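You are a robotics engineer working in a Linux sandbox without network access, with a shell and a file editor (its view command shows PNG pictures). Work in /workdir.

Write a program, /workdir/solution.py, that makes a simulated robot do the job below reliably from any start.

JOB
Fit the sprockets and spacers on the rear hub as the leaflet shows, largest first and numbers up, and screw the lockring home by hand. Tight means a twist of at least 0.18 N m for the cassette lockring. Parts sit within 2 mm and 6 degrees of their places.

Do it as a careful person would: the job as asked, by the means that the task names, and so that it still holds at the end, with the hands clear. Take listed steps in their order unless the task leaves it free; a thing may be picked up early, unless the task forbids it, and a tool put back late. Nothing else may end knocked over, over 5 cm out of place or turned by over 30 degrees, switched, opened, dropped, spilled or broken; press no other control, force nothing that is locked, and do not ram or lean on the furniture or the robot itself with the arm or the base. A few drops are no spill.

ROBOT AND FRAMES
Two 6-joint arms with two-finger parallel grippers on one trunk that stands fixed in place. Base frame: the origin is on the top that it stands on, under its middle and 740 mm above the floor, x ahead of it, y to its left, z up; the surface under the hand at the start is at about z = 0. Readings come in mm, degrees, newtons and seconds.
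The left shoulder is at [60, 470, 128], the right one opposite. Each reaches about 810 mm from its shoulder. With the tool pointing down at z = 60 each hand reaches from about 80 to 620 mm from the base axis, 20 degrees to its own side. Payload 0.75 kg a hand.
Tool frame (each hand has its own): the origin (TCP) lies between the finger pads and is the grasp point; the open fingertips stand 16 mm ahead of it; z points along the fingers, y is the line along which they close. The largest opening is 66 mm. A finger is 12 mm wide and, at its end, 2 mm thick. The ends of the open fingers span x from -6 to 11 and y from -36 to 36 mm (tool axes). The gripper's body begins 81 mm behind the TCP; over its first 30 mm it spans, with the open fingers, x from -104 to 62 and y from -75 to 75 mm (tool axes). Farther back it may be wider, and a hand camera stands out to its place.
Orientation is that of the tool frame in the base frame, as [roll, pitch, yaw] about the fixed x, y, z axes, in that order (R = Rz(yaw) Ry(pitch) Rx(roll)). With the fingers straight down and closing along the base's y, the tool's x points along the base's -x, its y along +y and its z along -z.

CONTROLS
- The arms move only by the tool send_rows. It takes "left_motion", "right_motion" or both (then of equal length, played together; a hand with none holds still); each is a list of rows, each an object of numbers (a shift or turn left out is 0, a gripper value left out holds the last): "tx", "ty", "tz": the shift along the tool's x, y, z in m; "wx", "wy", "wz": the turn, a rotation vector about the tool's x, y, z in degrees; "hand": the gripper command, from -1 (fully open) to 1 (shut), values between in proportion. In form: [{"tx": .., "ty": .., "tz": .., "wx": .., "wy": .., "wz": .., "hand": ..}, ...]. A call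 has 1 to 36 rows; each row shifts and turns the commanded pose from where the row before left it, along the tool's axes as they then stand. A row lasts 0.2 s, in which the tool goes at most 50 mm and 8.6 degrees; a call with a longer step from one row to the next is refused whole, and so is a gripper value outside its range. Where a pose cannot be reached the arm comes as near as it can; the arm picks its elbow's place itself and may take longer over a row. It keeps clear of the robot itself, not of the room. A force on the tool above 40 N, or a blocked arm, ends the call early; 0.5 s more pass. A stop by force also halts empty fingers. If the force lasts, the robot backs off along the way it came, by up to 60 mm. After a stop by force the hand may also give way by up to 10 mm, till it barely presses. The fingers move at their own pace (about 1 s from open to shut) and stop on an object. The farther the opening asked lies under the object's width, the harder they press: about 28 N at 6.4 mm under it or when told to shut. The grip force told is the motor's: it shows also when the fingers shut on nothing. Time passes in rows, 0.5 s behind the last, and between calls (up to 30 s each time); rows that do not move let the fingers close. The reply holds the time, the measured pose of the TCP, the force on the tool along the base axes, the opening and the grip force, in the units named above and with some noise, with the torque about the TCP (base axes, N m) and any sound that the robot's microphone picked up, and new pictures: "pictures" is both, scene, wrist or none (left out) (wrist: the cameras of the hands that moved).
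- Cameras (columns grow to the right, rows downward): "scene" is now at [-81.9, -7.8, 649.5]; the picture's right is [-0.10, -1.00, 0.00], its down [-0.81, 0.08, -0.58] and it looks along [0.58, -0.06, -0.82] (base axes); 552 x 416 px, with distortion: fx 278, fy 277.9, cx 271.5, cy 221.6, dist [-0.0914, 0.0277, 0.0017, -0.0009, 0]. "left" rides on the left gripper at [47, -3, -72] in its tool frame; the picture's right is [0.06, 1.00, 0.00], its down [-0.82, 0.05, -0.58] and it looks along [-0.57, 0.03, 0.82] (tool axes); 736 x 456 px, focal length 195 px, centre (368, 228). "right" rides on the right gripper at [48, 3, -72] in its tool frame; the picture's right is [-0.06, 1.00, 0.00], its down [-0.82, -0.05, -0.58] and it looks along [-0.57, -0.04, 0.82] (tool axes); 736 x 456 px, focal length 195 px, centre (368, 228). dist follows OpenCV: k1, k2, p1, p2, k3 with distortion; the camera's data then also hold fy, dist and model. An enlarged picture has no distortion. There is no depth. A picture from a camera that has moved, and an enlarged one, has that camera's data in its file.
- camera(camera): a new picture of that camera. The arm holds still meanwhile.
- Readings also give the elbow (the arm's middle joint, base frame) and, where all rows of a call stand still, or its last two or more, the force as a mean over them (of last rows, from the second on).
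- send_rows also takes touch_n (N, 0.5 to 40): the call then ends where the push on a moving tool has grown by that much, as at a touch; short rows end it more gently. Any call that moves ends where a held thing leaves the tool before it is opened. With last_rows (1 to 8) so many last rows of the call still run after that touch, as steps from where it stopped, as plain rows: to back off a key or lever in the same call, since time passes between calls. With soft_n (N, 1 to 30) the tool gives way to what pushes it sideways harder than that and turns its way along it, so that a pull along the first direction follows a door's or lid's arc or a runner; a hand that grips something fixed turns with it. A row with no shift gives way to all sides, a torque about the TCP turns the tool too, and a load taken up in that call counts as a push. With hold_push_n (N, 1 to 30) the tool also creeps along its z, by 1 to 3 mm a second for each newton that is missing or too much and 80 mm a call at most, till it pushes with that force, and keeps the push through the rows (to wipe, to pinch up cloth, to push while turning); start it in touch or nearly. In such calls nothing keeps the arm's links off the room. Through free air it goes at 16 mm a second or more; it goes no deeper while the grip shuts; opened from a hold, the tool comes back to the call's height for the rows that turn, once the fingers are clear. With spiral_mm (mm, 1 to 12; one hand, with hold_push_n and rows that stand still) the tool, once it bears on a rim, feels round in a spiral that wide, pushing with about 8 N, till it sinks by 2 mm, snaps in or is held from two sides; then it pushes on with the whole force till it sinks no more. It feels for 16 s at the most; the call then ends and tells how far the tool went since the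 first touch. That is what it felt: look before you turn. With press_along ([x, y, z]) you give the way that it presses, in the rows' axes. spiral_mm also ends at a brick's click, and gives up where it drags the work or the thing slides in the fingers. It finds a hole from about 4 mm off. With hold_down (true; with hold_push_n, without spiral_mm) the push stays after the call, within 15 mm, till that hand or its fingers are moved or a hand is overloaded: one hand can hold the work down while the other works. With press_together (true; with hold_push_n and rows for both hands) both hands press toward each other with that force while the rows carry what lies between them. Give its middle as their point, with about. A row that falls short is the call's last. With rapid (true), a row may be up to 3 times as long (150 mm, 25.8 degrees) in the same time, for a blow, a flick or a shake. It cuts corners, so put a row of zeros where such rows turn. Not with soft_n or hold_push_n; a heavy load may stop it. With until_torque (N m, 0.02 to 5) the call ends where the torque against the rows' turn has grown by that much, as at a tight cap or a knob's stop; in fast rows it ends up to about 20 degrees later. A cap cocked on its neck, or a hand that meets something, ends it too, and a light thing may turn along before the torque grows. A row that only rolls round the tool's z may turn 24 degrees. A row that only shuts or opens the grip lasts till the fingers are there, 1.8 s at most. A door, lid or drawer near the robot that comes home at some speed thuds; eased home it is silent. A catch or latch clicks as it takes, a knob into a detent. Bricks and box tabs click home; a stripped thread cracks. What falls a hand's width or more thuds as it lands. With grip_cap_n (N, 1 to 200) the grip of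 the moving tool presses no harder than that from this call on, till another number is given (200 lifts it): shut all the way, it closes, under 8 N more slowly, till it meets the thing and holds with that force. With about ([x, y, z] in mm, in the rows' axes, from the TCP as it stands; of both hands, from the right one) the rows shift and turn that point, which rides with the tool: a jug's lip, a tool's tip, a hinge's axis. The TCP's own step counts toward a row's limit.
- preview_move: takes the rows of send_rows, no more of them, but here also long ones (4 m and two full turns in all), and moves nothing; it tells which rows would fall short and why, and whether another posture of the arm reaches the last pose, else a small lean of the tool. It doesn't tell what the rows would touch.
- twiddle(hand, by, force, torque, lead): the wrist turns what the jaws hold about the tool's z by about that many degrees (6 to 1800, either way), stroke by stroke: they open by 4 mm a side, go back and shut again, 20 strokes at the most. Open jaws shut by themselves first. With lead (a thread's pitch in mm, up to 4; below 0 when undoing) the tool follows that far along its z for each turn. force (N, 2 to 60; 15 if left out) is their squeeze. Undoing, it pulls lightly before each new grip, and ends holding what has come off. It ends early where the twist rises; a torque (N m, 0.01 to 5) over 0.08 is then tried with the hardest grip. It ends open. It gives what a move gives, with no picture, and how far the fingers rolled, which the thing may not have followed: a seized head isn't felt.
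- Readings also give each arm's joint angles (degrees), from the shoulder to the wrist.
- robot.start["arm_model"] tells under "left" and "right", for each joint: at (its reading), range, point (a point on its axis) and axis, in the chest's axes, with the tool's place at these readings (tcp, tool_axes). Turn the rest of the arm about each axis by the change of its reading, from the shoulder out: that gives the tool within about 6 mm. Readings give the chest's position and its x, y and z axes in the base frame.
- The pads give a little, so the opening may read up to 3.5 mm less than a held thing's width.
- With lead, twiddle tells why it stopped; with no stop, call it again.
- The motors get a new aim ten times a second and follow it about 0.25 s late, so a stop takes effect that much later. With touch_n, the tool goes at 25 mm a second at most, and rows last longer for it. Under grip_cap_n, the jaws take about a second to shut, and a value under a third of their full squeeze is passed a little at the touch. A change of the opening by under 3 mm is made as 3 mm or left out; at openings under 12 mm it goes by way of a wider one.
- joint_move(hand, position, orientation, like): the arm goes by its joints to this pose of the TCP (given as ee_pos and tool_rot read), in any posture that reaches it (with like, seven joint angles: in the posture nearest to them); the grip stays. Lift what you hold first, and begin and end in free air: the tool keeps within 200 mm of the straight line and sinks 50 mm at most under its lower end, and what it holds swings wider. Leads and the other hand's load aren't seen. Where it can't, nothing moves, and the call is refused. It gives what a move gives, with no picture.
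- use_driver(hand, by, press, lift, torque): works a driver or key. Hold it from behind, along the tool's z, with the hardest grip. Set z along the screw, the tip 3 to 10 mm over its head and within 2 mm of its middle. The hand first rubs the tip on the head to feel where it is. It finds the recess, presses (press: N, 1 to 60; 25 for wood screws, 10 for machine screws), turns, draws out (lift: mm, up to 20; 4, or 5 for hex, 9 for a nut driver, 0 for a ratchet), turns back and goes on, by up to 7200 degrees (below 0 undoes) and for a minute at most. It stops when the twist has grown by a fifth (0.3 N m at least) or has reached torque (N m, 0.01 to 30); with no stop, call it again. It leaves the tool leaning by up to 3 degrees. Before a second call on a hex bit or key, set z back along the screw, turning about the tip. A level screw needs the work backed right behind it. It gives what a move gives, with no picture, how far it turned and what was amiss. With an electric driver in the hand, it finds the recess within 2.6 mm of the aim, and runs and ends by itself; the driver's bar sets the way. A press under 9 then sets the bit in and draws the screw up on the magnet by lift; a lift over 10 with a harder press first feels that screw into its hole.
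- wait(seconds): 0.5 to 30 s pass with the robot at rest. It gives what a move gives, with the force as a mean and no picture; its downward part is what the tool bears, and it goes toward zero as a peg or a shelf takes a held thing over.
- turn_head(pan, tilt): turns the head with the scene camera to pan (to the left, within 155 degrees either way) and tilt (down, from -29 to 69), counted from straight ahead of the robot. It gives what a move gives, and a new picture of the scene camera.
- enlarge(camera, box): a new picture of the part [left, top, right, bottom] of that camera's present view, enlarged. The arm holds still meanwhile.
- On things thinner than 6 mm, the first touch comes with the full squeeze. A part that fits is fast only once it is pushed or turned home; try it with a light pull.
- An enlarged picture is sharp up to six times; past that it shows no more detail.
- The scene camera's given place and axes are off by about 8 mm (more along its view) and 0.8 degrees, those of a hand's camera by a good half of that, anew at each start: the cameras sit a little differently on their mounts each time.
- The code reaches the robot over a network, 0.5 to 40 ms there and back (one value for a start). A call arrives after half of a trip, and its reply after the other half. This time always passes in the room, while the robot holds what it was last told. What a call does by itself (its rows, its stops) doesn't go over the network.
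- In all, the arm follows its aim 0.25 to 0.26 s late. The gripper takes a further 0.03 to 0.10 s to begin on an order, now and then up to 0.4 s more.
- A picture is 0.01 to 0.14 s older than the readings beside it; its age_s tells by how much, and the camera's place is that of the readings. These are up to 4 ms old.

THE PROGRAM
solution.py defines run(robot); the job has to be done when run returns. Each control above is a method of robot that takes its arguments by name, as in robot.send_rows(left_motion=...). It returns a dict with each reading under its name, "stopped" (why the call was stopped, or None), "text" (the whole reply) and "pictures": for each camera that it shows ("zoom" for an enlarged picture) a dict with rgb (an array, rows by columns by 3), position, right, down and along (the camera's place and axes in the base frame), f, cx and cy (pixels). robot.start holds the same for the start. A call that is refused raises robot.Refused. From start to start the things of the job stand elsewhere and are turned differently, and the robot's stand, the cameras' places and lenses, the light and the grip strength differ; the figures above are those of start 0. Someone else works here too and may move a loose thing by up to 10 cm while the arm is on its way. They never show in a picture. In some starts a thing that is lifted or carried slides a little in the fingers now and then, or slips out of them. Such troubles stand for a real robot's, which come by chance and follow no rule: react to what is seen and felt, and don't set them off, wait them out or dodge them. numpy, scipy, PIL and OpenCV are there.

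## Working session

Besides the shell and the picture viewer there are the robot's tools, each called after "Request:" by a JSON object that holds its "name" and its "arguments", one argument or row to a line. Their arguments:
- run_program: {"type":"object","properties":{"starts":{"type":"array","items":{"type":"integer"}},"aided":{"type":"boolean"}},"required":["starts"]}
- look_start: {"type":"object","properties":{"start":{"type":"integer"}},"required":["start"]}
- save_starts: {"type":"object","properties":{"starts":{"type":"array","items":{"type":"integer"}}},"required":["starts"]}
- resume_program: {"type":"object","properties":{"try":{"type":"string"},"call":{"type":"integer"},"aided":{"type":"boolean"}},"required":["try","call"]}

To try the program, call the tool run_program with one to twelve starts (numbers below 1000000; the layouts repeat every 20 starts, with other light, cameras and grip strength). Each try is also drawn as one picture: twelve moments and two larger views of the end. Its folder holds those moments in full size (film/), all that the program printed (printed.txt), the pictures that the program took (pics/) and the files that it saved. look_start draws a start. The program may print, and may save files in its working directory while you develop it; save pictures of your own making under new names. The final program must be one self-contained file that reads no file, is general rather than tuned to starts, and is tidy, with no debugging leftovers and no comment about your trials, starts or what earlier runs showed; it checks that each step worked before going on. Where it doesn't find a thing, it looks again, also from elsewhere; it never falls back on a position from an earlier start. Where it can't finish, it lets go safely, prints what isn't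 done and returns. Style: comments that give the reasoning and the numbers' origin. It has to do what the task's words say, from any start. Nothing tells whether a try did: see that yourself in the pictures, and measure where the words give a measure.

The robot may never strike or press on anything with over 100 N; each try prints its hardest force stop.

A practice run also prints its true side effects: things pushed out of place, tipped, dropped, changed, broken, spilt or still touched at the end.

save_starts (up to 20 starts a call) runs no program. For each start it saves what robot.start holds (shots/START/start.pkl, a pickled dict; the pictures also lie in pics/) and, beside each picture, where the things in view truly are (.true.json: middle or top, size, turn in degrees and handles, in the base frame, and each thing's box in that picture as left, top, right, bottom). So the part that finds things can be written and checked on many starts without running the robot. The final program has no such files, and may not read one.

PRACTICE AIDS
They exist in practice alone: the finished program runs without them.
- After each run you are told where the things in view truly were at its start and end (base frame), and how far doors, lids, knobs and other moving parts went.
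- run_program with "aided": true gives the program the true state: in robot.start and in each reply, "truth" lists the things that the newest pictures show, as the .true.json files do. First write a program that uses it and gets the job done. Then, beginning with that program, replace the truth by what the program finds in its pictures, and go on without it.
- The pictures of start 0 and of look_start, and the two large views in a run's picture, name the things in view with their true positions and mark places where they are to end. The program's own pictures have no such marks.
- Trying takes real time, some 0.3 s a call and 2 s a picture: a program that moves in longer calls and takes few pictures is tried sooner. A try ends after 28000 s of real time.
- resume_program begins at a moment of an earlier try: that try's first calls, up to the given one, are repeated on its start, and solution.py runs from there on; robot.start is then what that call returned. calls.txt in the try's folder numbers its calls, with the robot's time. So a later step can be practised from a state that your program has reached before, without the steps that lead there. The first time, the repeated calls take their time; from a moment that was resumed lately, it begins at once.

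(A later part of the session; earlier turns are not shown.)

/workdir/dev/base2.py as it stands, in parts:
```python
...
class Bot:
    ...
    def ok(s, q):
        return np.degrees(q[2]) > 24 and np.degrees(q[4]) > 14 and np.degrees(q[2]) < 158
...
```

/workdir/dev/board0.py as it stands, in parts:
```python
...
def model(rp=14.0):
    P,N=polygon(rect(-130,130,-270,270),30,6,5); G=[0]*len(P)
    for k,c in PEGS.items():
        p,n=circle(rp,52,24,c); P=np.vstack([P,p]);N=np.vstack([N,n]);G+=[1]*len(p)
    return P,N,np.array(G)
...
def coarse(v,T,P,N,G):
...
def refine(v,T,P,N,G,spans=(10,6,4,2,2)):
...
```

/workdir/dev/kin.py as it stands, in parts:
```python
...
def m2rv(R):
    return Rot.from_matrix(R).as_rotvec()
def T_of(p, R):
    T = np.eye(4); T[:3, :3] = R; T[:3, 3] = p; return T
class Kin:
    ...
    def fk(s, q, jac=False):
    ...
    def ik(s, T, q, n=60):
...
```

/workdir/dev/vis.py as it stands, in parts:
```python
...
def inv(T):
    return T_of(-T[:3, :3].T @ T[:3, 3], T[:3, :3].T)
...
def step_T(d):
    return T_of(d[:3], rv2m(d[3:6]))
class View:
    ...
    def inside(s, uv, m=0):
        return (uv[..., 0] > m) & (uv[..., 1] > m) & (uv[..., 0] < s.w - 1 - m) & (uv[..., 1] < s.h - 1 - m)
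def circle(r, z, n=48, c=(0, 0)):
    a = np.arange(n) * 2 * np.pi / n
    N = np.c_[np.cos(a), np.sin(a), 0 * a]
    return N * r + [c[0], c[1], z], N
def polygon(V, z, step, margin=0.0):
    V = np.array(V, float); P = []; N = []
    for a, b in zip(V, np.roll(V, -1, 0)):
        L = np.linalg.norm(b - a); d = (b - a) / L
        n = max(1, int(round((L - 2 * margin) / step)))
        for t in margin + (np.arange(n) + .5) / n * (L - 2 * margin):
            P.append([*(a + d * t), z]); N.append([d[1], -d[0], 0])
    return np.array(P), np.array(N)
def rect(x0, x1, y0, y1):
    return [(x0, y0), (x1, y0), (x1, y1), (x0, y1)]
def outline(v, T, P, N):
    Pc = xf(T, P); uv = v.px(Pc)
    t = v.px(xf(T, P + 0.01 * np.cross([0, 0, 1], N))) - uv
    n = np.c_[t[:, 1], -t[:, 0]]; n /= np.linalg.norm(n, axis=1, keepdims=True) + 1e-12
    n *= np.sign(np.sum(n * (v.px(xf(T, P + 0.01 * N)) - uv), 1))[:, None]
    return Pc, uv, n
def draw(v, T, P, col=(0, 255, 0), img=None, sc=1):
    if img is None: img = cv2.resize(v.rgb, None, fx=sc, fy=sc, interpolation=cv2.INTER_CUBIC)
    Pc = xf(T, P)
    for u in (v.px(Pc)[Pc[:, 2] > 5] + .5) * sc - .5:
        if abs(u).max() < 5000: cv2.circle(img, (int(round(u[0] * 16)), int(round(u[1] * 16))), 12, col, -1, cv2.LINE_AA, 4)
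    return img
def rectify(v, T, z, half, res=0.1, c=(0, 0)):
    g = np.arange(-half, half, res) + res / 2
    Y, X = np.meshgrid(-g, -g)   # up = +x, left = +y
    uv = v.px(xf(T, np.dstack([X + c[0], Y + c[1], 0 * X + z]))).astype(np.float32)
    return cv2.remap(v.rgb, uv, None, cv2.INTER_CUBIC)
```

Request:
{"name": "run_program", "arguments": {
  "starts": [3],
  "aided": true
}}

```text
start 3: the program ran to its end; ended at 213 s after 210 calls; force stops 0; side effects: none; picture: runs/008_start3/film.png
truly, at the start (base frame, mm): sprocket cluster middle [285.0, 195.0, 54.0], turned -90.0 degrees; spacer ring middle [160.0, 245.0, 50.0], turned -90.0 degrees; seventeen-tooth sprocket middle [300.0, -195.0, 49.0], turned -90.0 degrees; spacer ring middle [160.0, 177.0, 50.0], turned -90.0 degrees; fifteen-tooth sprocket middle [175.0, -95.0, 49.0], turned -90.0 degrees; spacer ring middle [160.0, 109.0, 50.0], turned -90.0 degrees; thirteen-tooth sprocket middle [295.0, -90.0, 49.0], turned -90.0 degrees; collared sprocket middle [175.0, -190.0, 51.0], turned -90.0 degrees; cassette lockring middle [158.0, 20.0, 37.0], turned -90.0 degrees; rear hub middle [270.0, 20.0, 92.0], turned -90.0 degrees; cassette work board middle [240.0, 20.0, 26.0], turned -90.0 degrees; cassette leaflet middle [532.0, 59.0, 133.0], turned -91.0 degrees
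truly, at the end (base frame, mm): sprocket cluster middle [285.0, 195.0, 54.0], turned -90.0 degrees; spacer ring middle [160.0, 245.0, 50.0], turned -90.0 degrees; seventeen-tooth sprocket middle [300.0, -195.0, 49.0], turned -90.0 degrees; spacer ring middle [160.0, 177.0, 50.0], turned -90.0 degrees; fifteen-tooth sprocket middle [175.0, -95.0, 49.0], turned -90.0 degrees; spacer ring middle [160.0, 109.0, 50.0], turned -90.0 degrees; thirteen-tooth sprocket middle [295.0, -90.0, 49.0], turned -90.0 degrees; collared sprocket middle [175.0, -190.0, 51.0], turned -90.0 degrees; cassette lockring middle [158.0, 20.0, 37.0], turned -90.0 degrees; rear hub middle [270.0, 20.0, 92.0], turned -90.0 degrees; cassette work board middle [240.0, 20.0, 26.0], turned -90.0 degrees; cassette leaflet middle [532.0, 59.0, 133.0], turned -91.0 degrees; spares tin middle [560.0, -465.0, 28.0], turned -96.0 degrees
1]
     0.0,0.0,0.0 0.0,0.0,0.1 0.5,0.3,0.0 0.3,0.3,0.0 0.1,0.1,0.0 0.4,0.2,0.1 0.2,0.0,0.0 0.0,0.0,0.1 0.9,0.3,0.2 0.0,0.0,0.0 0.0,0.1,0.0 0.5,0.3,0.1
0.3mm+4still dt 1.52 mean [0.22 0.14 0.04] sd [0.23 0.17 0.1  0.05 0.02 0.04 0.03 0.05 0.08]
     0.0,0.1,0.0 0.0,0.1,-0.1 0.4,0.2,0.1 0.0,0.0,0.2 0.1,0.0,0.1 0.5,0.5,0.0 0.3,0.2,0.0 0.1,0.0,0.1 0.1,-0.1,0.1 0.3,0.2,0.1 0.5,0.5,0.1 0.0,0.1,-0.1
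0.3mm in 5 dt 1.52 mean [0.41 0.24 0.02] sd [0.41 0.21 0.12 0.07 0.03 0.04 0.04 0.02 0.09]
     0.4,0.3,0.0 0.9,0.2,0.1 0.0,0.1,0.0 0.5,0.5,0.1 0.0,0.0,0.1 0.9,0.4,0.0 0.9,0.6,0.2 -0.1,0.1,-0.2 0.6,0.4,0.0 -0.2,0.0,0.0 1.2,0.3,0.0 0.1,0.0,0.1
0.3mm touch dt 0.72 mean [0.29 0.16 0.02] sd [0.28 0.22 0.11 0.06 0.02 0.04 0.06 0.02 0.1 ]
     0.0,0.0,0.0 0.4,0.2,0.0 0.4,-0.2,0.1 0.3,0.2,0.0 0.4,0.1,0.0 0.4,0.2,0.0 0.0,0.0,0.0 0.6,0.3,0.3 0.0,0.0,0.0 0.4,0.3,0.0 0.0,0.0,0.0 0.6,0.6,-0.2
-1mm dt 0.72 mean [-0.85 -0.48  0.  ] sd [0.64 0.32 0.11 0.11 0.03 0.04 0.06 0.04 0.13]
     -0.2,-0.2,0.0 -0.3,-0.5,-0.2 -1.7,-0.8,-0.1 -0.4,-0.2,0.0 -1.4,-1.0,0.1 0.0,0.0,0.0 -1.3,-0.6,0.0 -0.9,-0.4,-0.1 -0.7,-0.4,0.0 -0.7,-0.7,0.0 -1.5,-0.6,-0.2 -0.3,-0.2,0.0
2mm x5 dt 1.52 mean [1.71 0.99 0.  ] sd [0.34 0.18 0.2  0.08 0.03 0.05 0.08 0.06 0.07]
     1.3,0.6,0.1 1.9,1.2,0.0 1.9,1.0,-0.1 1.7,0.9,-0.1 1.8,1.1,0.1 1.4,0.9,0.0 2.3,1.3,0.0 1.1,0.8,0.2 2.1,1.0,-0.3 1.8,1.1,0.4 1.5,1.0,-0.3
0.3mm soft dt 0.72 mean [0.28 0.15 0.04] sd [0.16 0.11 0.07 0.03 0.01 0.02 0.02 0.01 0.04]
     0.2,0.1,0.1 0.2,0.1,0.0 0.1,0.0,0.0 0.5,0.3,0.0 0.3,0.2,-0.1 0.3,0.2,0.1 0.4,0.1,0.2 0.3,0.2,0.0 0.3,0.1,0.0 0.1,0.0,0.0 0.4,0.3,0.1 0.6,0.3,0.1
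0.3mm rapid dt 0.71 mean [ 0.23  0.14 -0.01] sd [0.3  0.19 0.08 0.04 0.01 0.02 0.07 0.02 0.06]
     0.0,0.0,0.1 0.0,0.0,0.0 0.5,0.3,0.0 0.6,0.2,-0.1 0.0,0.0,0.1 0.1,0.0,0.0 0.9,0.6,0.1 0.0,0.0,-0.1 0.0,0.0,0.0 0.5,0.3,0.0 0.0,0.0,0.0 0.4,0.4,-0.2
roll dt 0.72 mean [0.04 0.02 0.  ] sd [0.23 0.12 0.06 0.05 0.01 0.01 0.11 0.01 0.34]
     0.4,0.2,0.0 0.0,0.0,0.0 -0.4,-0.2,0.0 0.0,0.0,0.0 0.1,0.0,0.0 0.3,0.1,0.1 0.0,0.0,0.0 0.0,0.0,-0.1 0.2,0.2,0.1 -0.4,-0.2,0.0 0.0,0.0,-0.1 0.3,0.1,0.0
hand dt 1.04 mean [-0.01  0.    0.01] sd [0.19 0.14 0.03 0.01 0.01 0.01 0.1  0.01 0.28]
     -0.4,-0.3,0.1 0.0,0.0,0.0 0.3,0.2,0.0 0.0,0.0,0.0 0.0,0.0,0.0 0.0,0.0,0.0 0.0,0.1,0.0
back and forth dt 2.12 mean [ 0.01  0.04 -0.03] sd [0.19 0.14 0.05 0.04 0.02 0.04 0.02 0.06 0.05]
     0.3,0.3,-0.1 -0.4,-0.2,0.0 0.2,0.2,-0.1 -0.1,0.0,0.0 0.0,0.0,0.0 0.0,0.0,0.0 0.1,0.1,-0.1 0.1,0.1,0.0 -0.1,-0.1,0.0
```

```bash
cd /workdir && head -9 runs/008_start3/printed.txt; cat > /tmp/an.py <<'EOF'
import sys; sys.path.insert(0,'/workdir/dev')
from kin import *; from base import *
L=pickle.load(open(f'/workdir/runs/008_start3/log.pkl','rb'))
Q=np.array([r['left_joint angles'] for n,k,r in L])
print(Q[25:60,0]); print(Q[175:190,6]); print(Q[25:60,6])
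EOF
python3 /tmp/an.py
```

```text
zero dt 0.71 mean [-0.06  0.06  0.  ] sd [0.05 0.05 0.05 0.01 0.01 0.02 0.   0.01 0.01]
     -0.1,0.1,0.0 0.0,0.1,0.0 -0.1,0.0,-0.1 -0.1,0.1,0.0 0.0,0.0,0.1 -0.1,0.1,0.0 0.0,0.0,0.0
1e-3mm dt 0.72 mean [-0.04  0.03  0.04] sd [0.05 0.05 0.05 0.02 0.02 0.03 0.04 0.04 0.04]
     0.0,0.0,0.0 -0.1,0.1,0.1 0.0,0.0,0.0 -0.1,0.0,0.0 0.0,0.1,0.0 -0.1,0.0,0.1 0.0,0.0,0.0 -0.1,0.1,0.1 0.0,0.0,0.0 0.0,0.0,0.0 -0.1,0.0,0.1 0.0,0.0,0.0
0.05mm dt 0.72 mean [-0.02  0.    0.06] sd [0.07 0.04 0.06 0.03 0.01 0.03 0.08 0.04 0.05]
     0.0,0.0,0.1 0.0,0.0,0.0 0.0,0.0,0.1 0.0,0.0,0.1 0.0,-0.1,0.1 0.0,0.0,0.1 0.0,0.0,0.0 -0.1,0.0,0.0 0.0,0.1,0.0 0.0,0.0,0.0 0.1,0.0,0.2 0.0,0.0,0.0
0.3mm dt 0.72 mean [0.23 0.14 0.04] sd [0.31 0.17 0.07 0.07 0.01 0.02 0.06 0.01 0.11]
     0.0,0.0,0.0 0.0,0.0,0.1 0.5,0.3,0.0 0.3,0.3,0.0 0.1,0.1,0.0 0.4,0.2,0.1 0.2,0.0,0.0 0.0,0.0,0.1 0.9,0.3,0.2 0.0,0.0,0.0 0.0,0.1,0.0 0.5,0.3,0.1
0.3mm+4still dt 1.52 mean [0.22 0.14 0.04] sd [0.23 0.17 0.1  0.05 0.02 0.04 0.03 0.05 0.08]
[65.1 65.1 65.1 65.1 65.1 65.1 65.1 65.1 65.1 65.1 65.1 65.1 65.1 65.1 65.1 65.  65.  65.  64.9 64.9 64.8 64.8 64.8 64.6 64.6 64.6 64.5 64.5 64.4 64.4 64.4
 64.2 64.2 64.2 64.1]
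[-1.7 -1.7 -1.8 -1.8 -1.8 -2.6 -2.6 -3.3 -3.5 -3.6 -4.6 -4.6 -4.6 -4.9 -5.6]
[6.5 6.5 6.4 6.4 6.4 6.4 6.4 6.3 6.3 6.3 6.3 6.3 6.3 6.2 6.2 6.2 6.2 6.  5.9 5.9 5.8 5.8 5.8 5.6 5.6 5.6 5.4 5.4 5.3 5.3 5.3 5.1 5.1 5.1 5. ]
```

```bash
cd /workdir/dev && cat > stations.py <<'EOF'
from board0 import *
import sys
np.set_printoptions(precision=2,suppress=True,linewidth=170)
def stations(run):
    L=pickle.load(open(f'/workdir/runs/{run}/log.pkl','rb'))
    B=[t['centre'] for t in L[0][2]['truth'] if 'board' in t['name']][0]; TB=T_of([B[0],B[1],0],np.eye(3))
    S=[]
    for i,(nm,k,r) in enumerate(L):
        if nm=='camera' and k['camera']!='scene':
            S.append(dict(i=i,h=k['camera'],r=r,wide=View(r['pictures'][k['camera']]),zoom={},TB=TB))
        if nm=='enlarge' and S and k['camera']!='scene': S[-1]['zoom'][k.get('item','f')]=View(r['pictures']['zoom'])
    return L,S
if __name__=='__main__':
    run=sys.argv[1]; L,S=stations(run); P,N,G=model()
    from scipy.optimize import least_squares
    out={}
    for h in ('left','right'):
        K=Kin(L[0][2],h); SS=[s for s in S if s['h']==h]
        for s in SS:
            v=s['wide']; T0=inv(v.T)@s['TB']
            s['T'],s['n'],s['C']=max([refine(v,T,P,N,G) for T in coarse(v,T0,P[::3],N[::3],G[::3])],key=lambda x:x[1])
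            s['Tt']=T_of(s['r'][h+'_ee_pos'],Rot.from_euler('xyz',s['r'][h+'_tool_rot'],degrees=True).as_matrix())
            s['q']=K.ik(s['Tt'],np.radians(np.array(s['r'][h+'_joint angles'])[[0,1,3,4,5,6]]))[0]
        def pred(x,s): return inv(K.fk(s['q']+x[:6])@inv(s['Tt'])@s['wide'].T@step_T(x[6:12]))@s['TB']
        def res(x):
            R=[x/np.r_[[.05]*6,[6]*3,[.01]*3]]
            for s in SS:
                D=s['T']@inv(pred(x,s)); R.append(np.r_[D[:3,3]/2,m2rv(D[:3,:3])/.008])
            return np.concatenate(R)
        x=least_squares(res,np.zeros(12),loss='cauchy',x_scale='jac').x
        print(h,np.degrees(x[:6]),x[6:9],np.degrees(x[9:]))
        for s in SS:
            T,n,C=refine(s['wide'],pred(x,s),P,N,G,(6,4,2,2))
            if n<s['n']: T,n=s['T'],s['n']
            D=T@inv(pred(x,s)); out[s['i']]=T
            if len(s['zoom'])>1: print(s['i'],n,D[:3,3],np.degrees(m2rv(D[:3,:3])))
    pickle.dump(out,open(f'/workdir/runs/{run}/poses.pkl','wb'))
EOF
(python3 stations.py 007_start3 > /tmp/o2.txt &  python3 stations.py 007_start9 > /tmp/o9.txt; wait); cat /tmp/o2.txt; grep -E "left|right" /tmp/o9.txt
```

```text
left [-1.47 -0.07 -0.25  2.88  2.1  -3.17] [  4.31   2.09 -13.3 ] [-0.7  -0.94 -0.13]
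5 163 [ 2.11  2.5  -0.77] [ 0.58 -0.38 -0.54]
10 171 [ 1.61  1.45 -1.24] [ 0.38 -0.32 -0.59]
15 125 [ 1.43 -0.64 -1.82] [-0.34 -0.02 -0.44]
20 175 [-0.85  0.39 -0.92] [-0.06  0.18 -0.08]
27 135 [ 0.1  -0.05 -1.03] [-0.46  0.43 -0.08]
32 157 [1.3  0.12 0.68] [ 0.07  0.13 -0.03]
38 112 [ 7.15  4.61 -2.26] [ 0.75 -0.28 -0.46]
44 141 [3.43 0.75 0.99] [0.21 0.36 0.31]
49 228 [1.81 2.09 1.7 ] [ 0.17 -0.35 -0.28]
56 187 [ 0.64  0.68 -0.4 ] [-0.05 -0.12 -0.22]
62 176 [0.69 0.04 0.43] [ 0.09 -0.02  0.01]
68 156 [ 1.53 -0.8  -0.53] [-0.26  0.22  0.27]
74 181 [2.42 0.79 0.55] [-0.11 -0.61 -0.65]
80 153 [ 3.41 -4.27 -2.27] [-1.6  -0.16 -0.15]
85 163 [-1.39 -0.85  0.64] [-0.03  0.19  0.24]
right [ 0.21  0.43 -0.24 -1.25  0.03 -4.53] [-0.01  4.95 -1.11] [ 0.11  0.07 -0.01]
217 66 [ 0.35  0.71 -0.38] [ 0.16 -0.03 -0.08]
221 80 [-16.16   6.44  16.53] [4.01 1.06 2.99]
227 125 [-1.17  0.08  0.5 ] [0.04 0.22 0.07]
232 146 [ 0.83  0.71 -0.55] [ 0.06 -0.05  0.03]
236 151 [-0.29  0.99 -0.65] [ 0.02 -0.07  0.06]
241 160 [ 0.08 -0.24  0.15] [-0.22  0.06 -0.09]
247 139 [-0.05  0.65  0.1 ] [ 0.08 -0.03  0.02]
252 94 [-0.07 -0.31 -0.55] [-0.16 -0.23  0.05]
257 89 [-0.79 -1.08 -2.17] [-0.3   0.48 -0.09]
262 111 [ 0.27  2.83 -7.14] [ 1.11 -0.69  0.53]
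267 175 [ 1.86 -1.59 -0.48] [-0.24 -0.29 -0.26]
275 119 [ 1.99 -0.68  0.23] [-0.07 -0.26 -0.43]
281 111 [ 0.57 -0.97  0.89] [ 0.17 -0.09 -0.08]
286 137 [ 0.98  0.24 -0.51] [ 0.22 -0.21 -0.49]
292 117 [ 0.52 -0.65  0.64] [-0.   -0.16 -0.18]
left [-0.31  0.92 -1.02 -0.83  2.13 -3.52] [ 3.66 -0.39 -4.79] [ 0.18 -0.73 -0.15]
right [-0.37 -0.07  0.31  1.79 -1.19  4.46] [-2.64 -6.67 -2.02] [-0.32 -0.3  -0.08]
```

```bash
cd /workdir/dev && cat > /tmp/an.py <<'EOF'
import sys; sys.path.insert(0,'/workdir/dev')
from stations import *
L,S=stations('007_start9'); PO=pickle.load(open('/workdir/runs/007_start9/poses.pkl','rb')); D={s['i']:s for s in S}
ims=[]
for i,k,c,half in ((217,'17',(60,-215,50),40),(232,'11',(-65,-210,53),28),(5,'cl',(45,175,60),62),(56,'hub',(30,0,153),24),(62,'vise',(30,0,38),70),(38,'lock',(-82,0,44),26)):
    s=D[i]; im=rectify(s['zoom'][k],PO[i],c[2],half,half/320,c[:2]).copy()
    if k=='hub': im=(255*(im/255.)**.55).astype(np.uint8)
    cv2.putText(im,f'{k} half={half}',(5,20),0,.7,(0,255,0),2); ims.append(im[:640,:640])
cv2.imwrite('/tmp/a.png',np.vstack([np.hstack(ims[:3]),np.hstack(ims[3:])])[...,::-1])
EOF
python3 /tmp/an.py
```

```text
(no output)
```

View /tmp/a.png

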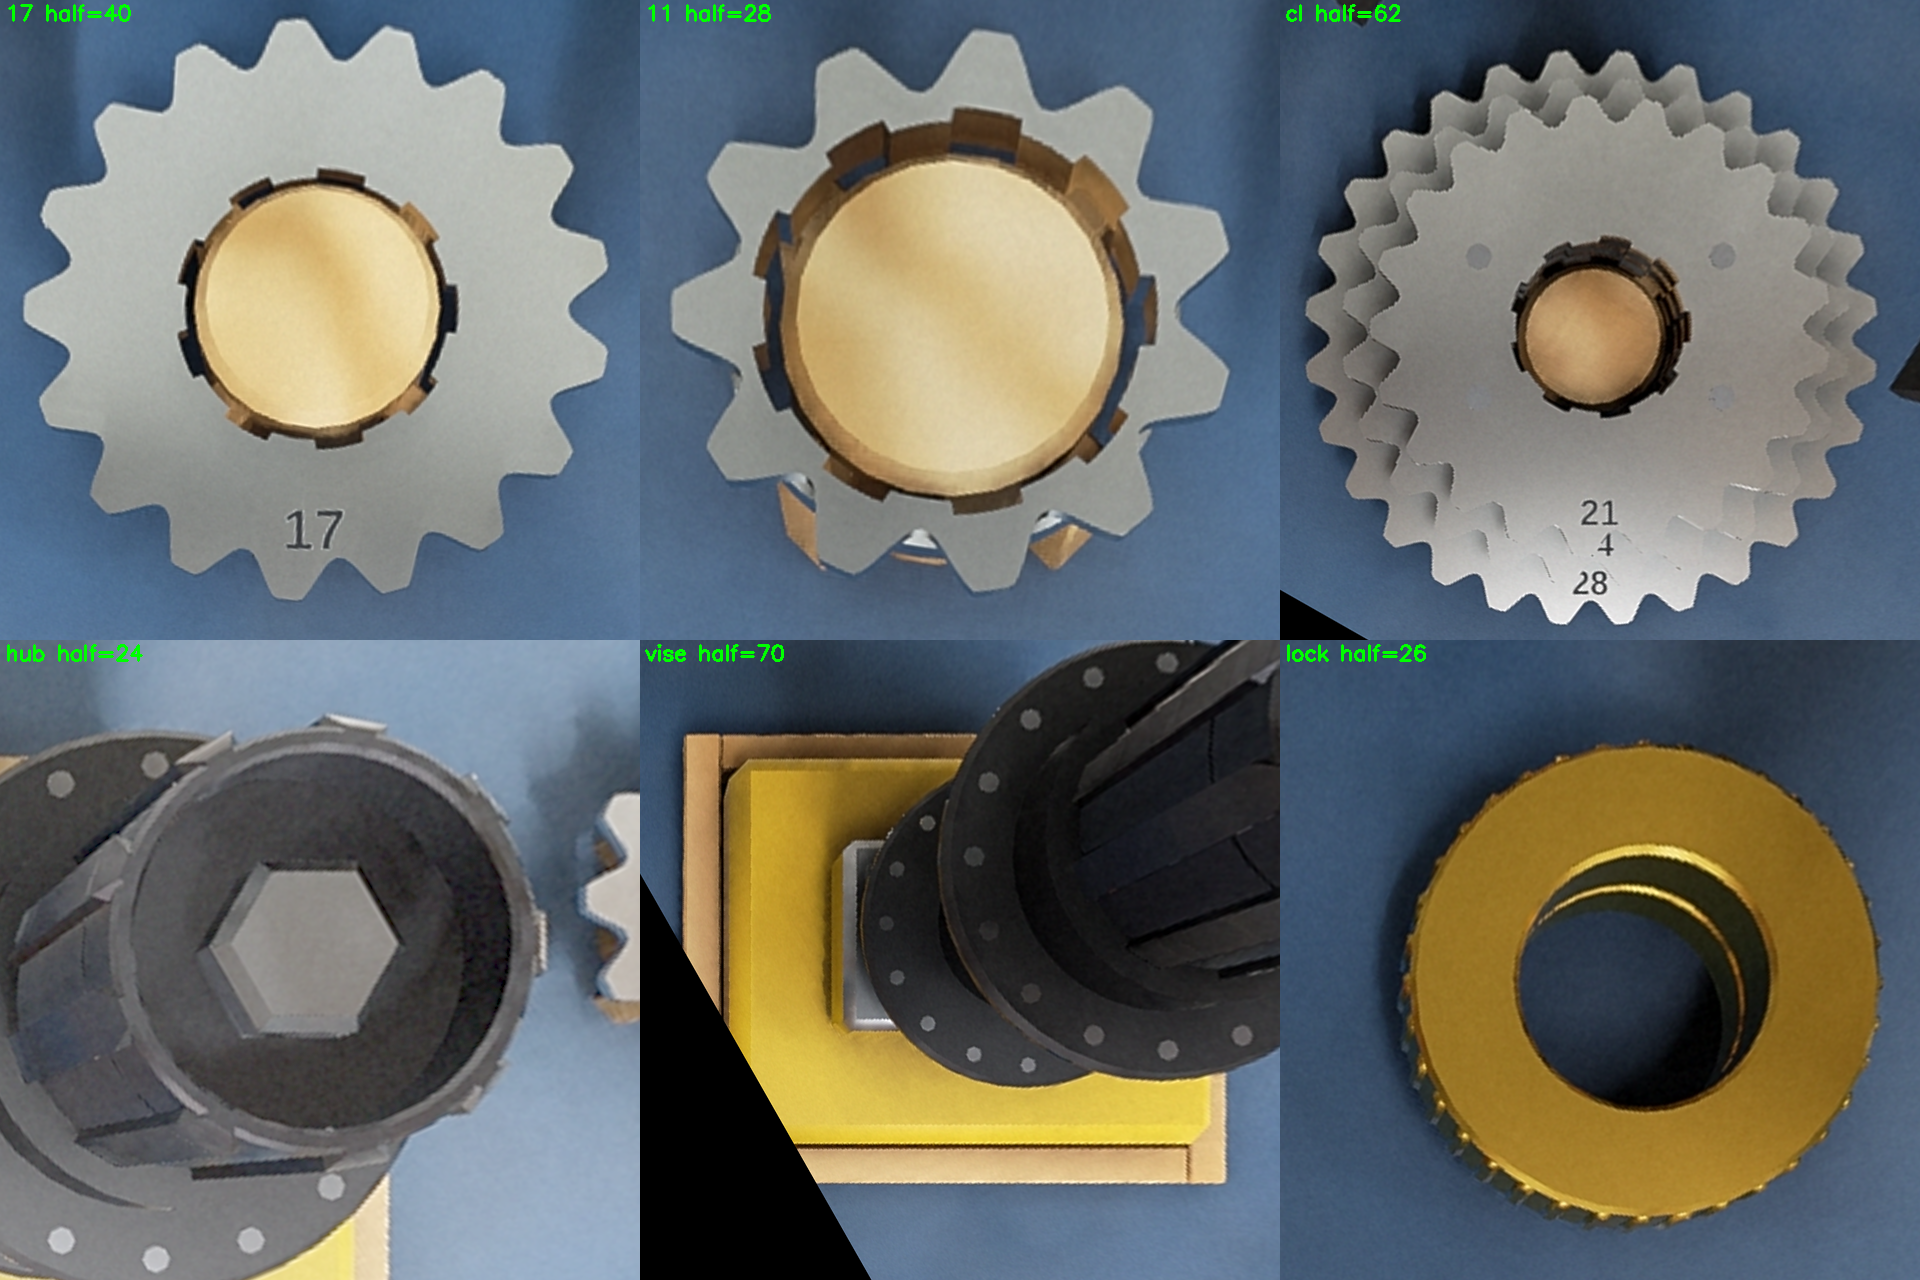

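```bash
cd /workdir/dev && cat > ba.py <<'EOF'
from stations import *
import json,os
A0=-np.pi/2
def pol(r,a): return np.c_[r*np.cos(a),r*np.sin(a)]
KN=np.array([0,.06,.12,.18,.25,.32,.38,.44,.5])
def teeth(n,R,f,z,c,per=(0,.09,.2,.3,.45)):
    def pt(u):
        w=np.abs(u-np.round(u)); return pol(R-np.interp(w,KN,f),A0+u*2*np.pi/n)
    per=np.array(per); u=(np.arange(n)[:,None]+np.r_[-per[:0:-1],per][None]).ravel()
    P=pt(u); t=pt(u+.015)-pt(u-.015); t/=np.linalg.norm(t,axis=1)[:,None]
    return np.c_[P+c,0*u+z],np.c_[t[:,1],-t[:,0],0*u]
def bore(ri,ro,hw,z,c):
    P=[];N=[]
    for k in range(9):
        a=A0+k*2*np.pi/9
        for r,d in ((ro,-5),(ro,0),(ro,5),(ri,15),(ri,20),(ri,25)):
            b=a+np.radians(d); P.append([r*np.cos(b),r*np.sin(b)]);N.append([-np.cos(b),-np.sin(b)])
        for s in (-1,1):
            b=a+s*np.radians(hw); P.append([16.9*np.cos(b),16.9*np.sin(b)]);N.append([s*np.sin(b),-s*np.cos(b)])
    P=np.array(P);return np.c_[P+c,0*P[:,0]+z],np.c_[N,0*P[:,0]]
def dots(R,r,z,c,ph):
    P=[];N=[]
    for k in range(16):
        p,n=circle(r,z,6,np.array(c)+pol(R,ph+k*np.pi/8)[0]);P.append(p);N.append(n)
    return np.vstack(P),np.vstack(N)
PAR=dict(R17=35.6,R15=31.6,R13=27.6,R11=23.6,R28=57.7,R21=43.6,z17=49.9,z11=53.,z28=49.9,z21=60.,ri=16.2,ro=17.6,hw=10.,rp=13.9,zp=52.,
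 so=21.,si=17.7,zs=50.5,lo=18.6,li=10.3,zl=44.,fx=49.,fy=59.,zf=38.,gx=41.,gy=51.,hex=6.5,zh=151.,rimi=14.6,rimo=16.,zr=153.,dR=26.,dr=1.2,zd=113.,fR=29.8,zF=113.,dR2=26.,zd2=64.,bx=130.,by=270.,
 **{f'f{i}':v for i,v in enumerate([4.8,4.6,4.2,3.2,2.0,.9,.05,0,0][:8])})
if os.path.exists('par.json'): PAR.update(json.load(open('par.json')))
def groups(p):
    f=[p[f'f{i}'] for i in range(7)]+[0,0]; G={}
    G['board']=polygon(rect(-p['bx'],p['bx'],-p['by'],p['by']),30,6.05,5)
    for k,c in PEGS.items():
        G['peg'+k]=circle(p['rp'],p['zp'],40,c)
        if k[0]=='s': G['so'+k]=circle(p['so'],p['zs'],48,c)
        else:
            z=p['z11'] if k=='11' else p['z17']
            G['t'+k]=teeth(int(k),p['R'+k],f,z,c); G['b'+k]=bore(p['ri'],p['ro'],p['hw'],z,c)
    G['t28']=teeth(28,p['R28'],f,p['z28'],(45,175));G['t21']=teeth(21,p['R21'],f,p['z21'],(45,175));G['b21']=bore(p['ri'],p['ro'],p['hw'],p['z21'],(45,175))
    G['lo']=circle(p['lo'],p['zl'],48,(-82,0));G['li']=circle(p['li'],p['zl'],48,(-82,0))
    P,N=polygon(rect(-49,49,-59,59),0,3,2);G['frame']=(P*[p['fx']/49,p['fy']/59,0]+[30,0,p['zf']],N)
    P,N=polygon(pol(1,A0+np.arange(6)*np.pi/3),0,.15,.1);G['hex']=(P*p['hex']+[30,0,p['zh']],N)
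    G['rimi']=circle(p['rimi'],p['zr'],60,(30,0))
    G['dots']=dots(p['dR'],p['dr'],p['zd'],(30,0),0);G['dots2']=dots(p['dR2'],p['dr'],p['zd2'],(30,0),np.pi/16*PH2)
    G['flange']=circle(p['fR'],p['zF'],60,(30,0))
    return G
PH2=1
def find(v,T,P,N,span,sign=0):
    Pc,uv,n=outline(v,T,P,N); s=np.arange(-span-1,span+1.01,.5)
    c=v.at(uv[:,None]+s[None,:,None]*n[:,None],.8); d=c[:,:-2]-c[:,2:]; g=np.linalg.norm(d,axis=2)
    if sign: g=g*(d.sum(2)*sign>0)
    pk=(g[:,1:-1]>=g[:,:-2])&(g[:,1:-1]>=g[:,2:])
    k=np.argmax(pk*np.sqrt(g[:,1:-1])*np.exp(-.5*(s[2:-2]/span)**2),1)+1;i=np.arange(len(P))
    a,b,cc=g[i,k-1],g[i,k],g[i,k+1]; o=s[k+1]+.5*np.clip(.5*(a-cc)/np.minimum(a-2*b+cc,-1e-6),-1,1)
    return uv+o[:,None]*n,n,v.inside(uv,span+2)&(Pc[:,2]>20)&(b>5)&pk[i,k-1]
def load():
    ST=[]
    for run in ('007_start3','007_start9'):
        L,S=stations(run); fn=f'/workdir/runs/{run}/poses2.pkl'
        PO=pickle.load(open(fn if os.path.exists(fn) else fn.replace('2.pkl','.pkl'),'rb'))
        for s in S:
            if 'f' not in s['zoom']: s['T']=PO[s['i']];s['run']=run;ST.append(s)
    return ST
SIGN={'hex':1,'dots':1,'dots2':1,'rimi':-1}
def adjust(ST,spans,free,skip=()):
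    names=list(free)
    for span in spans:
        G=groups(PAR); dG=[groups({**PAR,k:PAR[k]+.001}) for k in names]
        M=[]
        for s in ST:
            m=[]
            for v in [s['wide']]+list(s['zoom'].values()):
                for g,(P,N) in G.items():
                    if g in skip or (v is s['wide'] and g!='board'): continue
                    Pc=xf(s['T'],P); ok=v.inside(v.px(Pc),2)&(Pc[:,2]>20)
                    if ok.sum()<6: continue
                    sc=v.f/np.median(Pc[ok,2])
                    if sc<2.5 and g not in('board','frame'): continue
                    sp=max(2,min(span*sc,30)); mm,n,ok=find(v,s['T'],P,N,round(sp),SIGN.get(g,0))
                    dP=np.stack([(d[g][0]-P)/.001 for d in dG],2) if names else np.zeros((len(P),3,0))
                    m.append((v,g,P[ok],dP[ok],mm[ok],n[ok],max(.35,sp*.2)))
            M.append(m)
        x=np.zeros(len(names))
        for it in range(5):
            H=np.eye(len(x))*1.;b=x*1.;back=[];stat={}
            for s,m in zip(ST,M):
                A=np.diag([.05]*3+[300]*3);B=np.zeros((6,len(x)));a=np.zeros(6);s['nin']=0
                for v,g,P,dP,mm,n,sg in m:
                    Pc=xf(s['T'],P+dP@x);r=np.sum((v.px(Pc)-mm)*n,1)
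                    gr=np.c_[n,-(n*Pc[:,:2]).sum(1)/Pc[:,2]]*v.f/Pc[:,2:];J=np.c_[gr,np.cross(Pc,gr)];Jx=np.einsum('ni,nik->nk',gr@s['T'][:3,:3],dP)
                    w=1/(1+(r/sg)**2)**2*4;A+=J.T@(J*w[:,None]);B+=J.T@(Jx*w[:,None]);a+=J.T@(w*r);H+=Jx.T@(Jx*w[:,None]);b+=Jx.T@(w*r)
                    stat.setdefault(g,[]).append(r);s['nin']+=(abs(r)<.5).sum()
                Ai=np.linalg.inv(A);H-=B.T@Ai@B;b-=B.T@Ai@a;back.append((Ai,B,a));s['C']=Ai
            dx=-np.linalg.solve(H,b) if len(x) else x;x=x+dx
            for s,(Ai,B,a) in zip(ST,back): s['T']=step_T(-Ai@(a+B@dx))@s['T']
        for k,d in zip(names,x): PAR[k]+=d
    print({g:'%.2f'%np.mean(abs(np.concatenate(r))<.6) for g,r in stat.items()})
    print({k:round(float(PAR[k]),2) for k in names})
def save(ST):
    json.dump(PAR,open('par.json','w'))
    for run in set(s['run'] for s in ST): pickle.dump({s['i']:s['T'] for s in ST if s['run']==run},open(f'/workdir/runs/{run}/poses2.pkl','wb'))
def show(ST,items):
    G=groups(PAR);P=np.vstack([g[0] for g in G.values()]);ims=[]
    for run,i,k in items:
        s=[s for s in ST if s['run'][-1]==run and s['i']==i][0];v=s['zoom'][k];im=(255*(v.rgb/255.)**.7).astype(np.uint8)
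        ims.append(cv2.resize(draw(v,s['T'],P,img=im),(736,456)))
    cv2.imwrite('/tmp/a.png',np.vstack([np.hstack(ims[j:j+2]) for j in range(0,len(ims),2)])[...,::-1])
if __name__=='__main__':
    ST=load(); HUB=('hex','rimi','dots','dots2','flange')
    adjust(ST,(2.5,1.5,1),[],HUB)
    adjust(ST,(1.2,.8,.6,.4),[k for k in PAR if k not in('zp','bx','by','f7')],HUB)
    save(ST); print([int(s['nin']) for s in ST])
    show(ST,[('9',56,'hub'),('9',62,'vise'),('9',281,'hub'),('3',74,'hub')])
EOF
time python3 ba.py
```

```text
{'board': '0.70', 'pegs1': '0.20', 'sos1': '0.51', 'frame': '0.64', 't21': '0.55', 'b21': '0.54', 'lo': '0.21', 'li': '0.49', 't15': '0.41', 'pegs2': '0.33', 'sos2': '0.33', 't28': '0.44', 'pegs3': '0.29', 'sos3': '0.33', 'peg15': '0.22', 'b15': '0.51', 'peg13': '0.23', 't13': '0.36', 'b13': '0.58', 'peg11': '0.18', 't11': '0.33', 'b11': '0.63', 'peg17': '0.23', 't17': '0.39', 'b17': '0.61'}
{}
{'board': '0.71', 'pegs1': '0.71', 'sos1': '0.75', 'frame': '0.72', 't21': '0.93', 'b21': '0.91', 'lo': '0.41', 'li': '0.60', 't15': '0.93', 'pegs2': '0.81', 'sos2': '0.74', 't28': '0.75', 'pegs3': '0.84', 'sos3': '0.82', 'peg15': '0.83', 'b15': '0.85', 'peg13': '0.71', 't13': '0.92', 'b13': '0.86', 'peg11': '0.87', 't11': '0.87', 'b11': '0.87', 'peg17': '0.82', 't17': '0.93', 'b17': '0.86'}
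{'R17': 36.24, 'R15': 32.22, 'R13': 28.25, 'R11': 24.19, 'R28': 58.4, 'R21': 44.25, 'z17': 49.93, 'z11': 53.0, 'z28': 50.19, 'z21': 60.21, 'ri': 16.26, 'ro': 17.44, 'hw': 10.1, 'rp': 13.46, 'so': 20.82, 'si': 17.7, 'zs': 50.75, 'lo': 18.99, 'li': 10.48, 'zl': 44.21, 'fx': 49.25, 'fy': 59.07, 'zf': 37.52, 'gx': 41.0, 'gy': 51.0, 'hex': 6.5, 'zh': 151.0, 'rimi': 14.6, 'rimo': 16.0, 'zr': 153.0, 'dR': 26.0, 'dr': 1.2, 'zd': 113.0, 'fR': 29.8, 'zF': 113.0, 'dR2': 26.0, 'zd2': 64.0, 'f0': 5.16, 'f1': 4.97, 'f2': 4.57, 'f3': 3.62, 'f4': 2.18, 'f5': 0.93, 'f6': 0.05}
[394, 682, 363, 723, 333, 871, 268, 872, 988, 790, 897, 912, 663, 655, 834, 250, 247, 290, 308, 295, 270, 264, 289, 290, 288, 276, 271, 276, 276, 289, 300, 273, 495, 259, 688, 462, 1235, 944, 579, 826, 877, 516, 1456, 417, 532, 436, 441, 711, 1115, 546, 953, 350, 961, 235, 1067, 975, 686, 829, 865, 628, 565, 1070, 231, 228, 263, 276, 276, 267, 259, 277, 274, 277, 272, 274, 272, 272, 273, 285, 278, 584, 239, 770, 568, 1206, 881, 581, 773, 866, 661, 1343, 449, 671, 542, 394]
real	0m13.102s
user	0m11.740s
sys	0m1.546s
```

View /tmp/a.png

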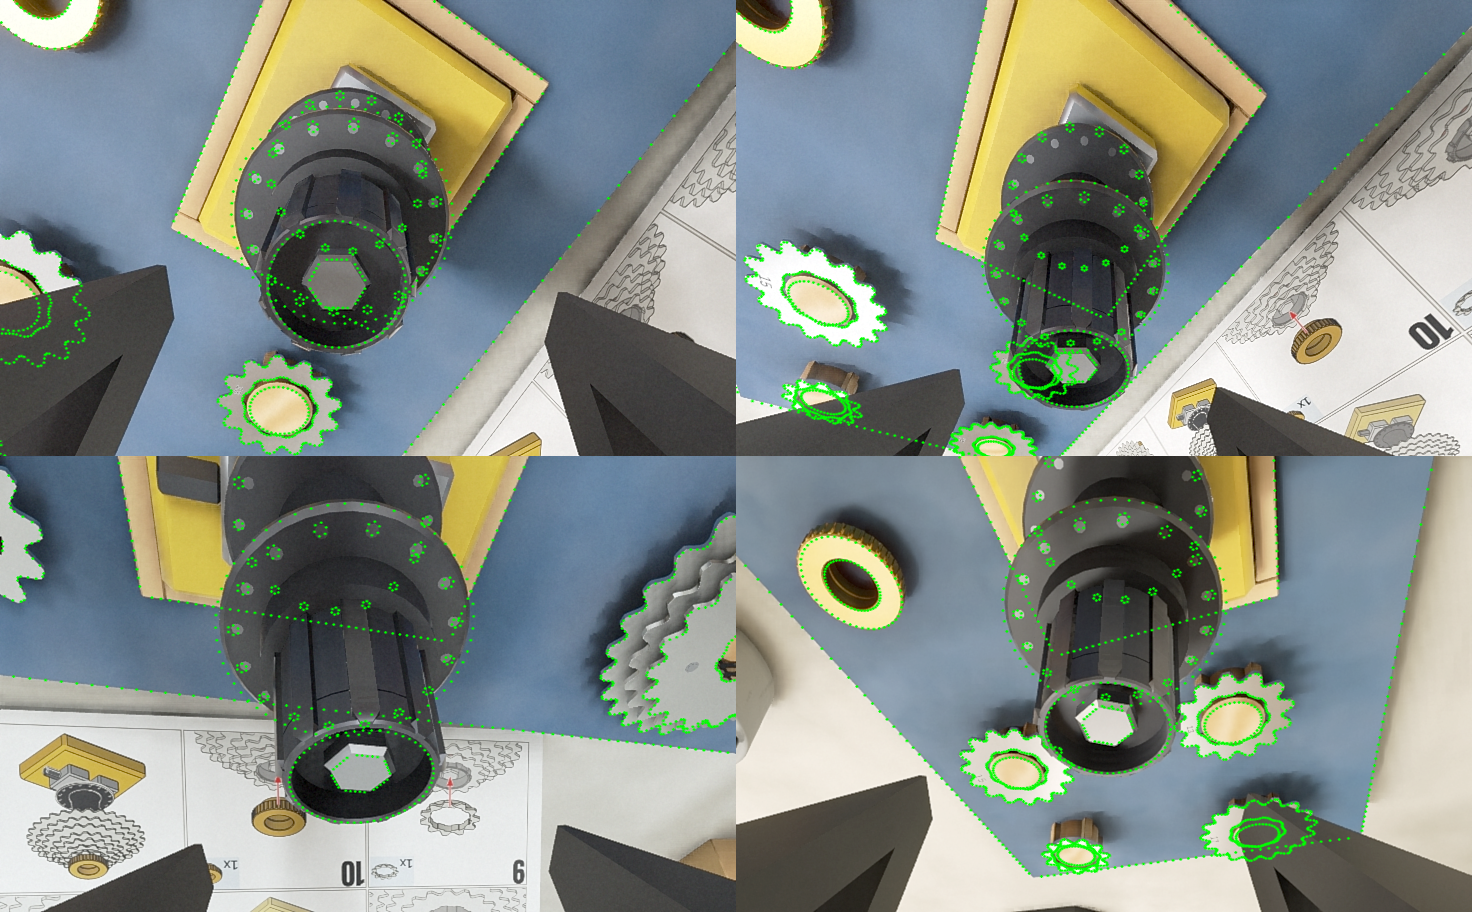

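```bash
cd /workdir/dev && cat > /tmp/an.py <<'EOF'
import sys; sys.path.insert(0,'/workdir/dev')
import ba; from ba import *
ST=load(); PAR.update(zd2=60.,dR=25.5,dR2=25.5,fR=29,zh=150.,hex=6.)
ba.PH2=0
H=['hex','zh','rimi','zr','dR','dr','zd','fR','zF','dR2','zd2']
adjust(ST,(1.5,1,.8),H)
adjust(ST,(.8,.6,.4,.4),[k for k in PAR if k not in('zp','bx','by','f7')])
save(ST)
show(ST,[('9',56,'hub'),('9',62,'hub'),('9',281,'hub'),('3',74,'hub')])
EOF
sed -i 's/^PH2=1/PH2=0/' ba.py; python3 /tmp/an.py
```

```text
{'board': '0.63', 'pegs1': '0.64', 'sos1': '0.73', 'frame': '0.69', 't21': '0.91', 'b21': '0.91', 'lo': '0.52', 'li': '0.48', 'hex': '0.60', 'rimi': '0.72', 'dots': '0.86', 'flange': '0.59', 't15': '0.95', 'dots2': '0.25', 'pegs2': '0.81', 'sos2': '0.72', 't28': '0.85', 'pegs3': '0.75', 'sos3': '0.85', 'peg15': '0.81', 'b15': '0.84', 'peg13': '0.67', 't13': '0.93', 'b13': '0.84', 'peg11': '0.88', 't11': '0.86', 'b11': '0.87', 'peg17': '0.79', 't17': '0.97', 'b17': '0.89'}
{'hex': 7.48, 'zh': 150.2, 'rimi': 14.14, 'zr': 153.07, 'dR': 25.02, 'dr': 1.27, 'zd': 113.48, 'fR': 28.96, 'zF': 112.2, 'dR2': 25.51, 'zd2': 60.07}
{'board': '0.64', 'pegs1': '0.67', 'sos1': '0.79', 'frame': '0.70', 't21': '0.92', 'b21': '0.91', 'lo': '0.57', 'li': '0.48', 'hex': '0.74', 'rimi': '0.76', 'dots': '0.89', 'flange': '0.62', 't15': '0.96', 'dots2': '0.30', 'pegs2': '0.78', 'sos2': '0.77', 't28': '0.88', 'pegs3': '0.76', 'sos3': '0.90', 'peg15': '0.84', 'b15': '0.88', 'peg13': '0.72', 't13': '0.95', 'b13': '0.85', 'peg11': '0.88', 't11': '0.88', 'b11': '0.87', 'peg17': '0.83', 't17': '0.98', 'b17': '0.90'}
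{'R17': 36.23, 'R15': 32.23, 'R13': 28.24, 'R11': 24.19, 'R28': 58.36, 'R21': 44.23, 'z17': 49.95, 'z11': 53.01, 'z28': 50.28, 'z21': 60.28, 'ri': 16.25, 'ro': 17.44, 'hw': 10.09, 'rp': 13.46, 'so': 20.81, 'si': 17.7, 'zs': 50.78, 'lo': 19.06, 'li': 10.41, 'zl': 44.08, 'fx': 49.24, 'fy': 59.09, 'zf': 37.54, 'gx': 41.0, 'gy': 51.0, 'hex': 7.61, 'zh': 150.29, 'rimi': 14.13, 'rimo': 16.0, 'zr': 153.02, 'dR': 25.03, 'dr': 1.27, 'zd': 113.43, 'fR': 28.96, 'zF': 112.16, 'dR2': 25.44, 'zd2': 60.08, 'f0': 5.16, 'f1': 4.97, 'f2': 4.57, 'f3': 3.62, 'f4': 2.18, 'f5': 0.93, 'f6': 0.05}
```

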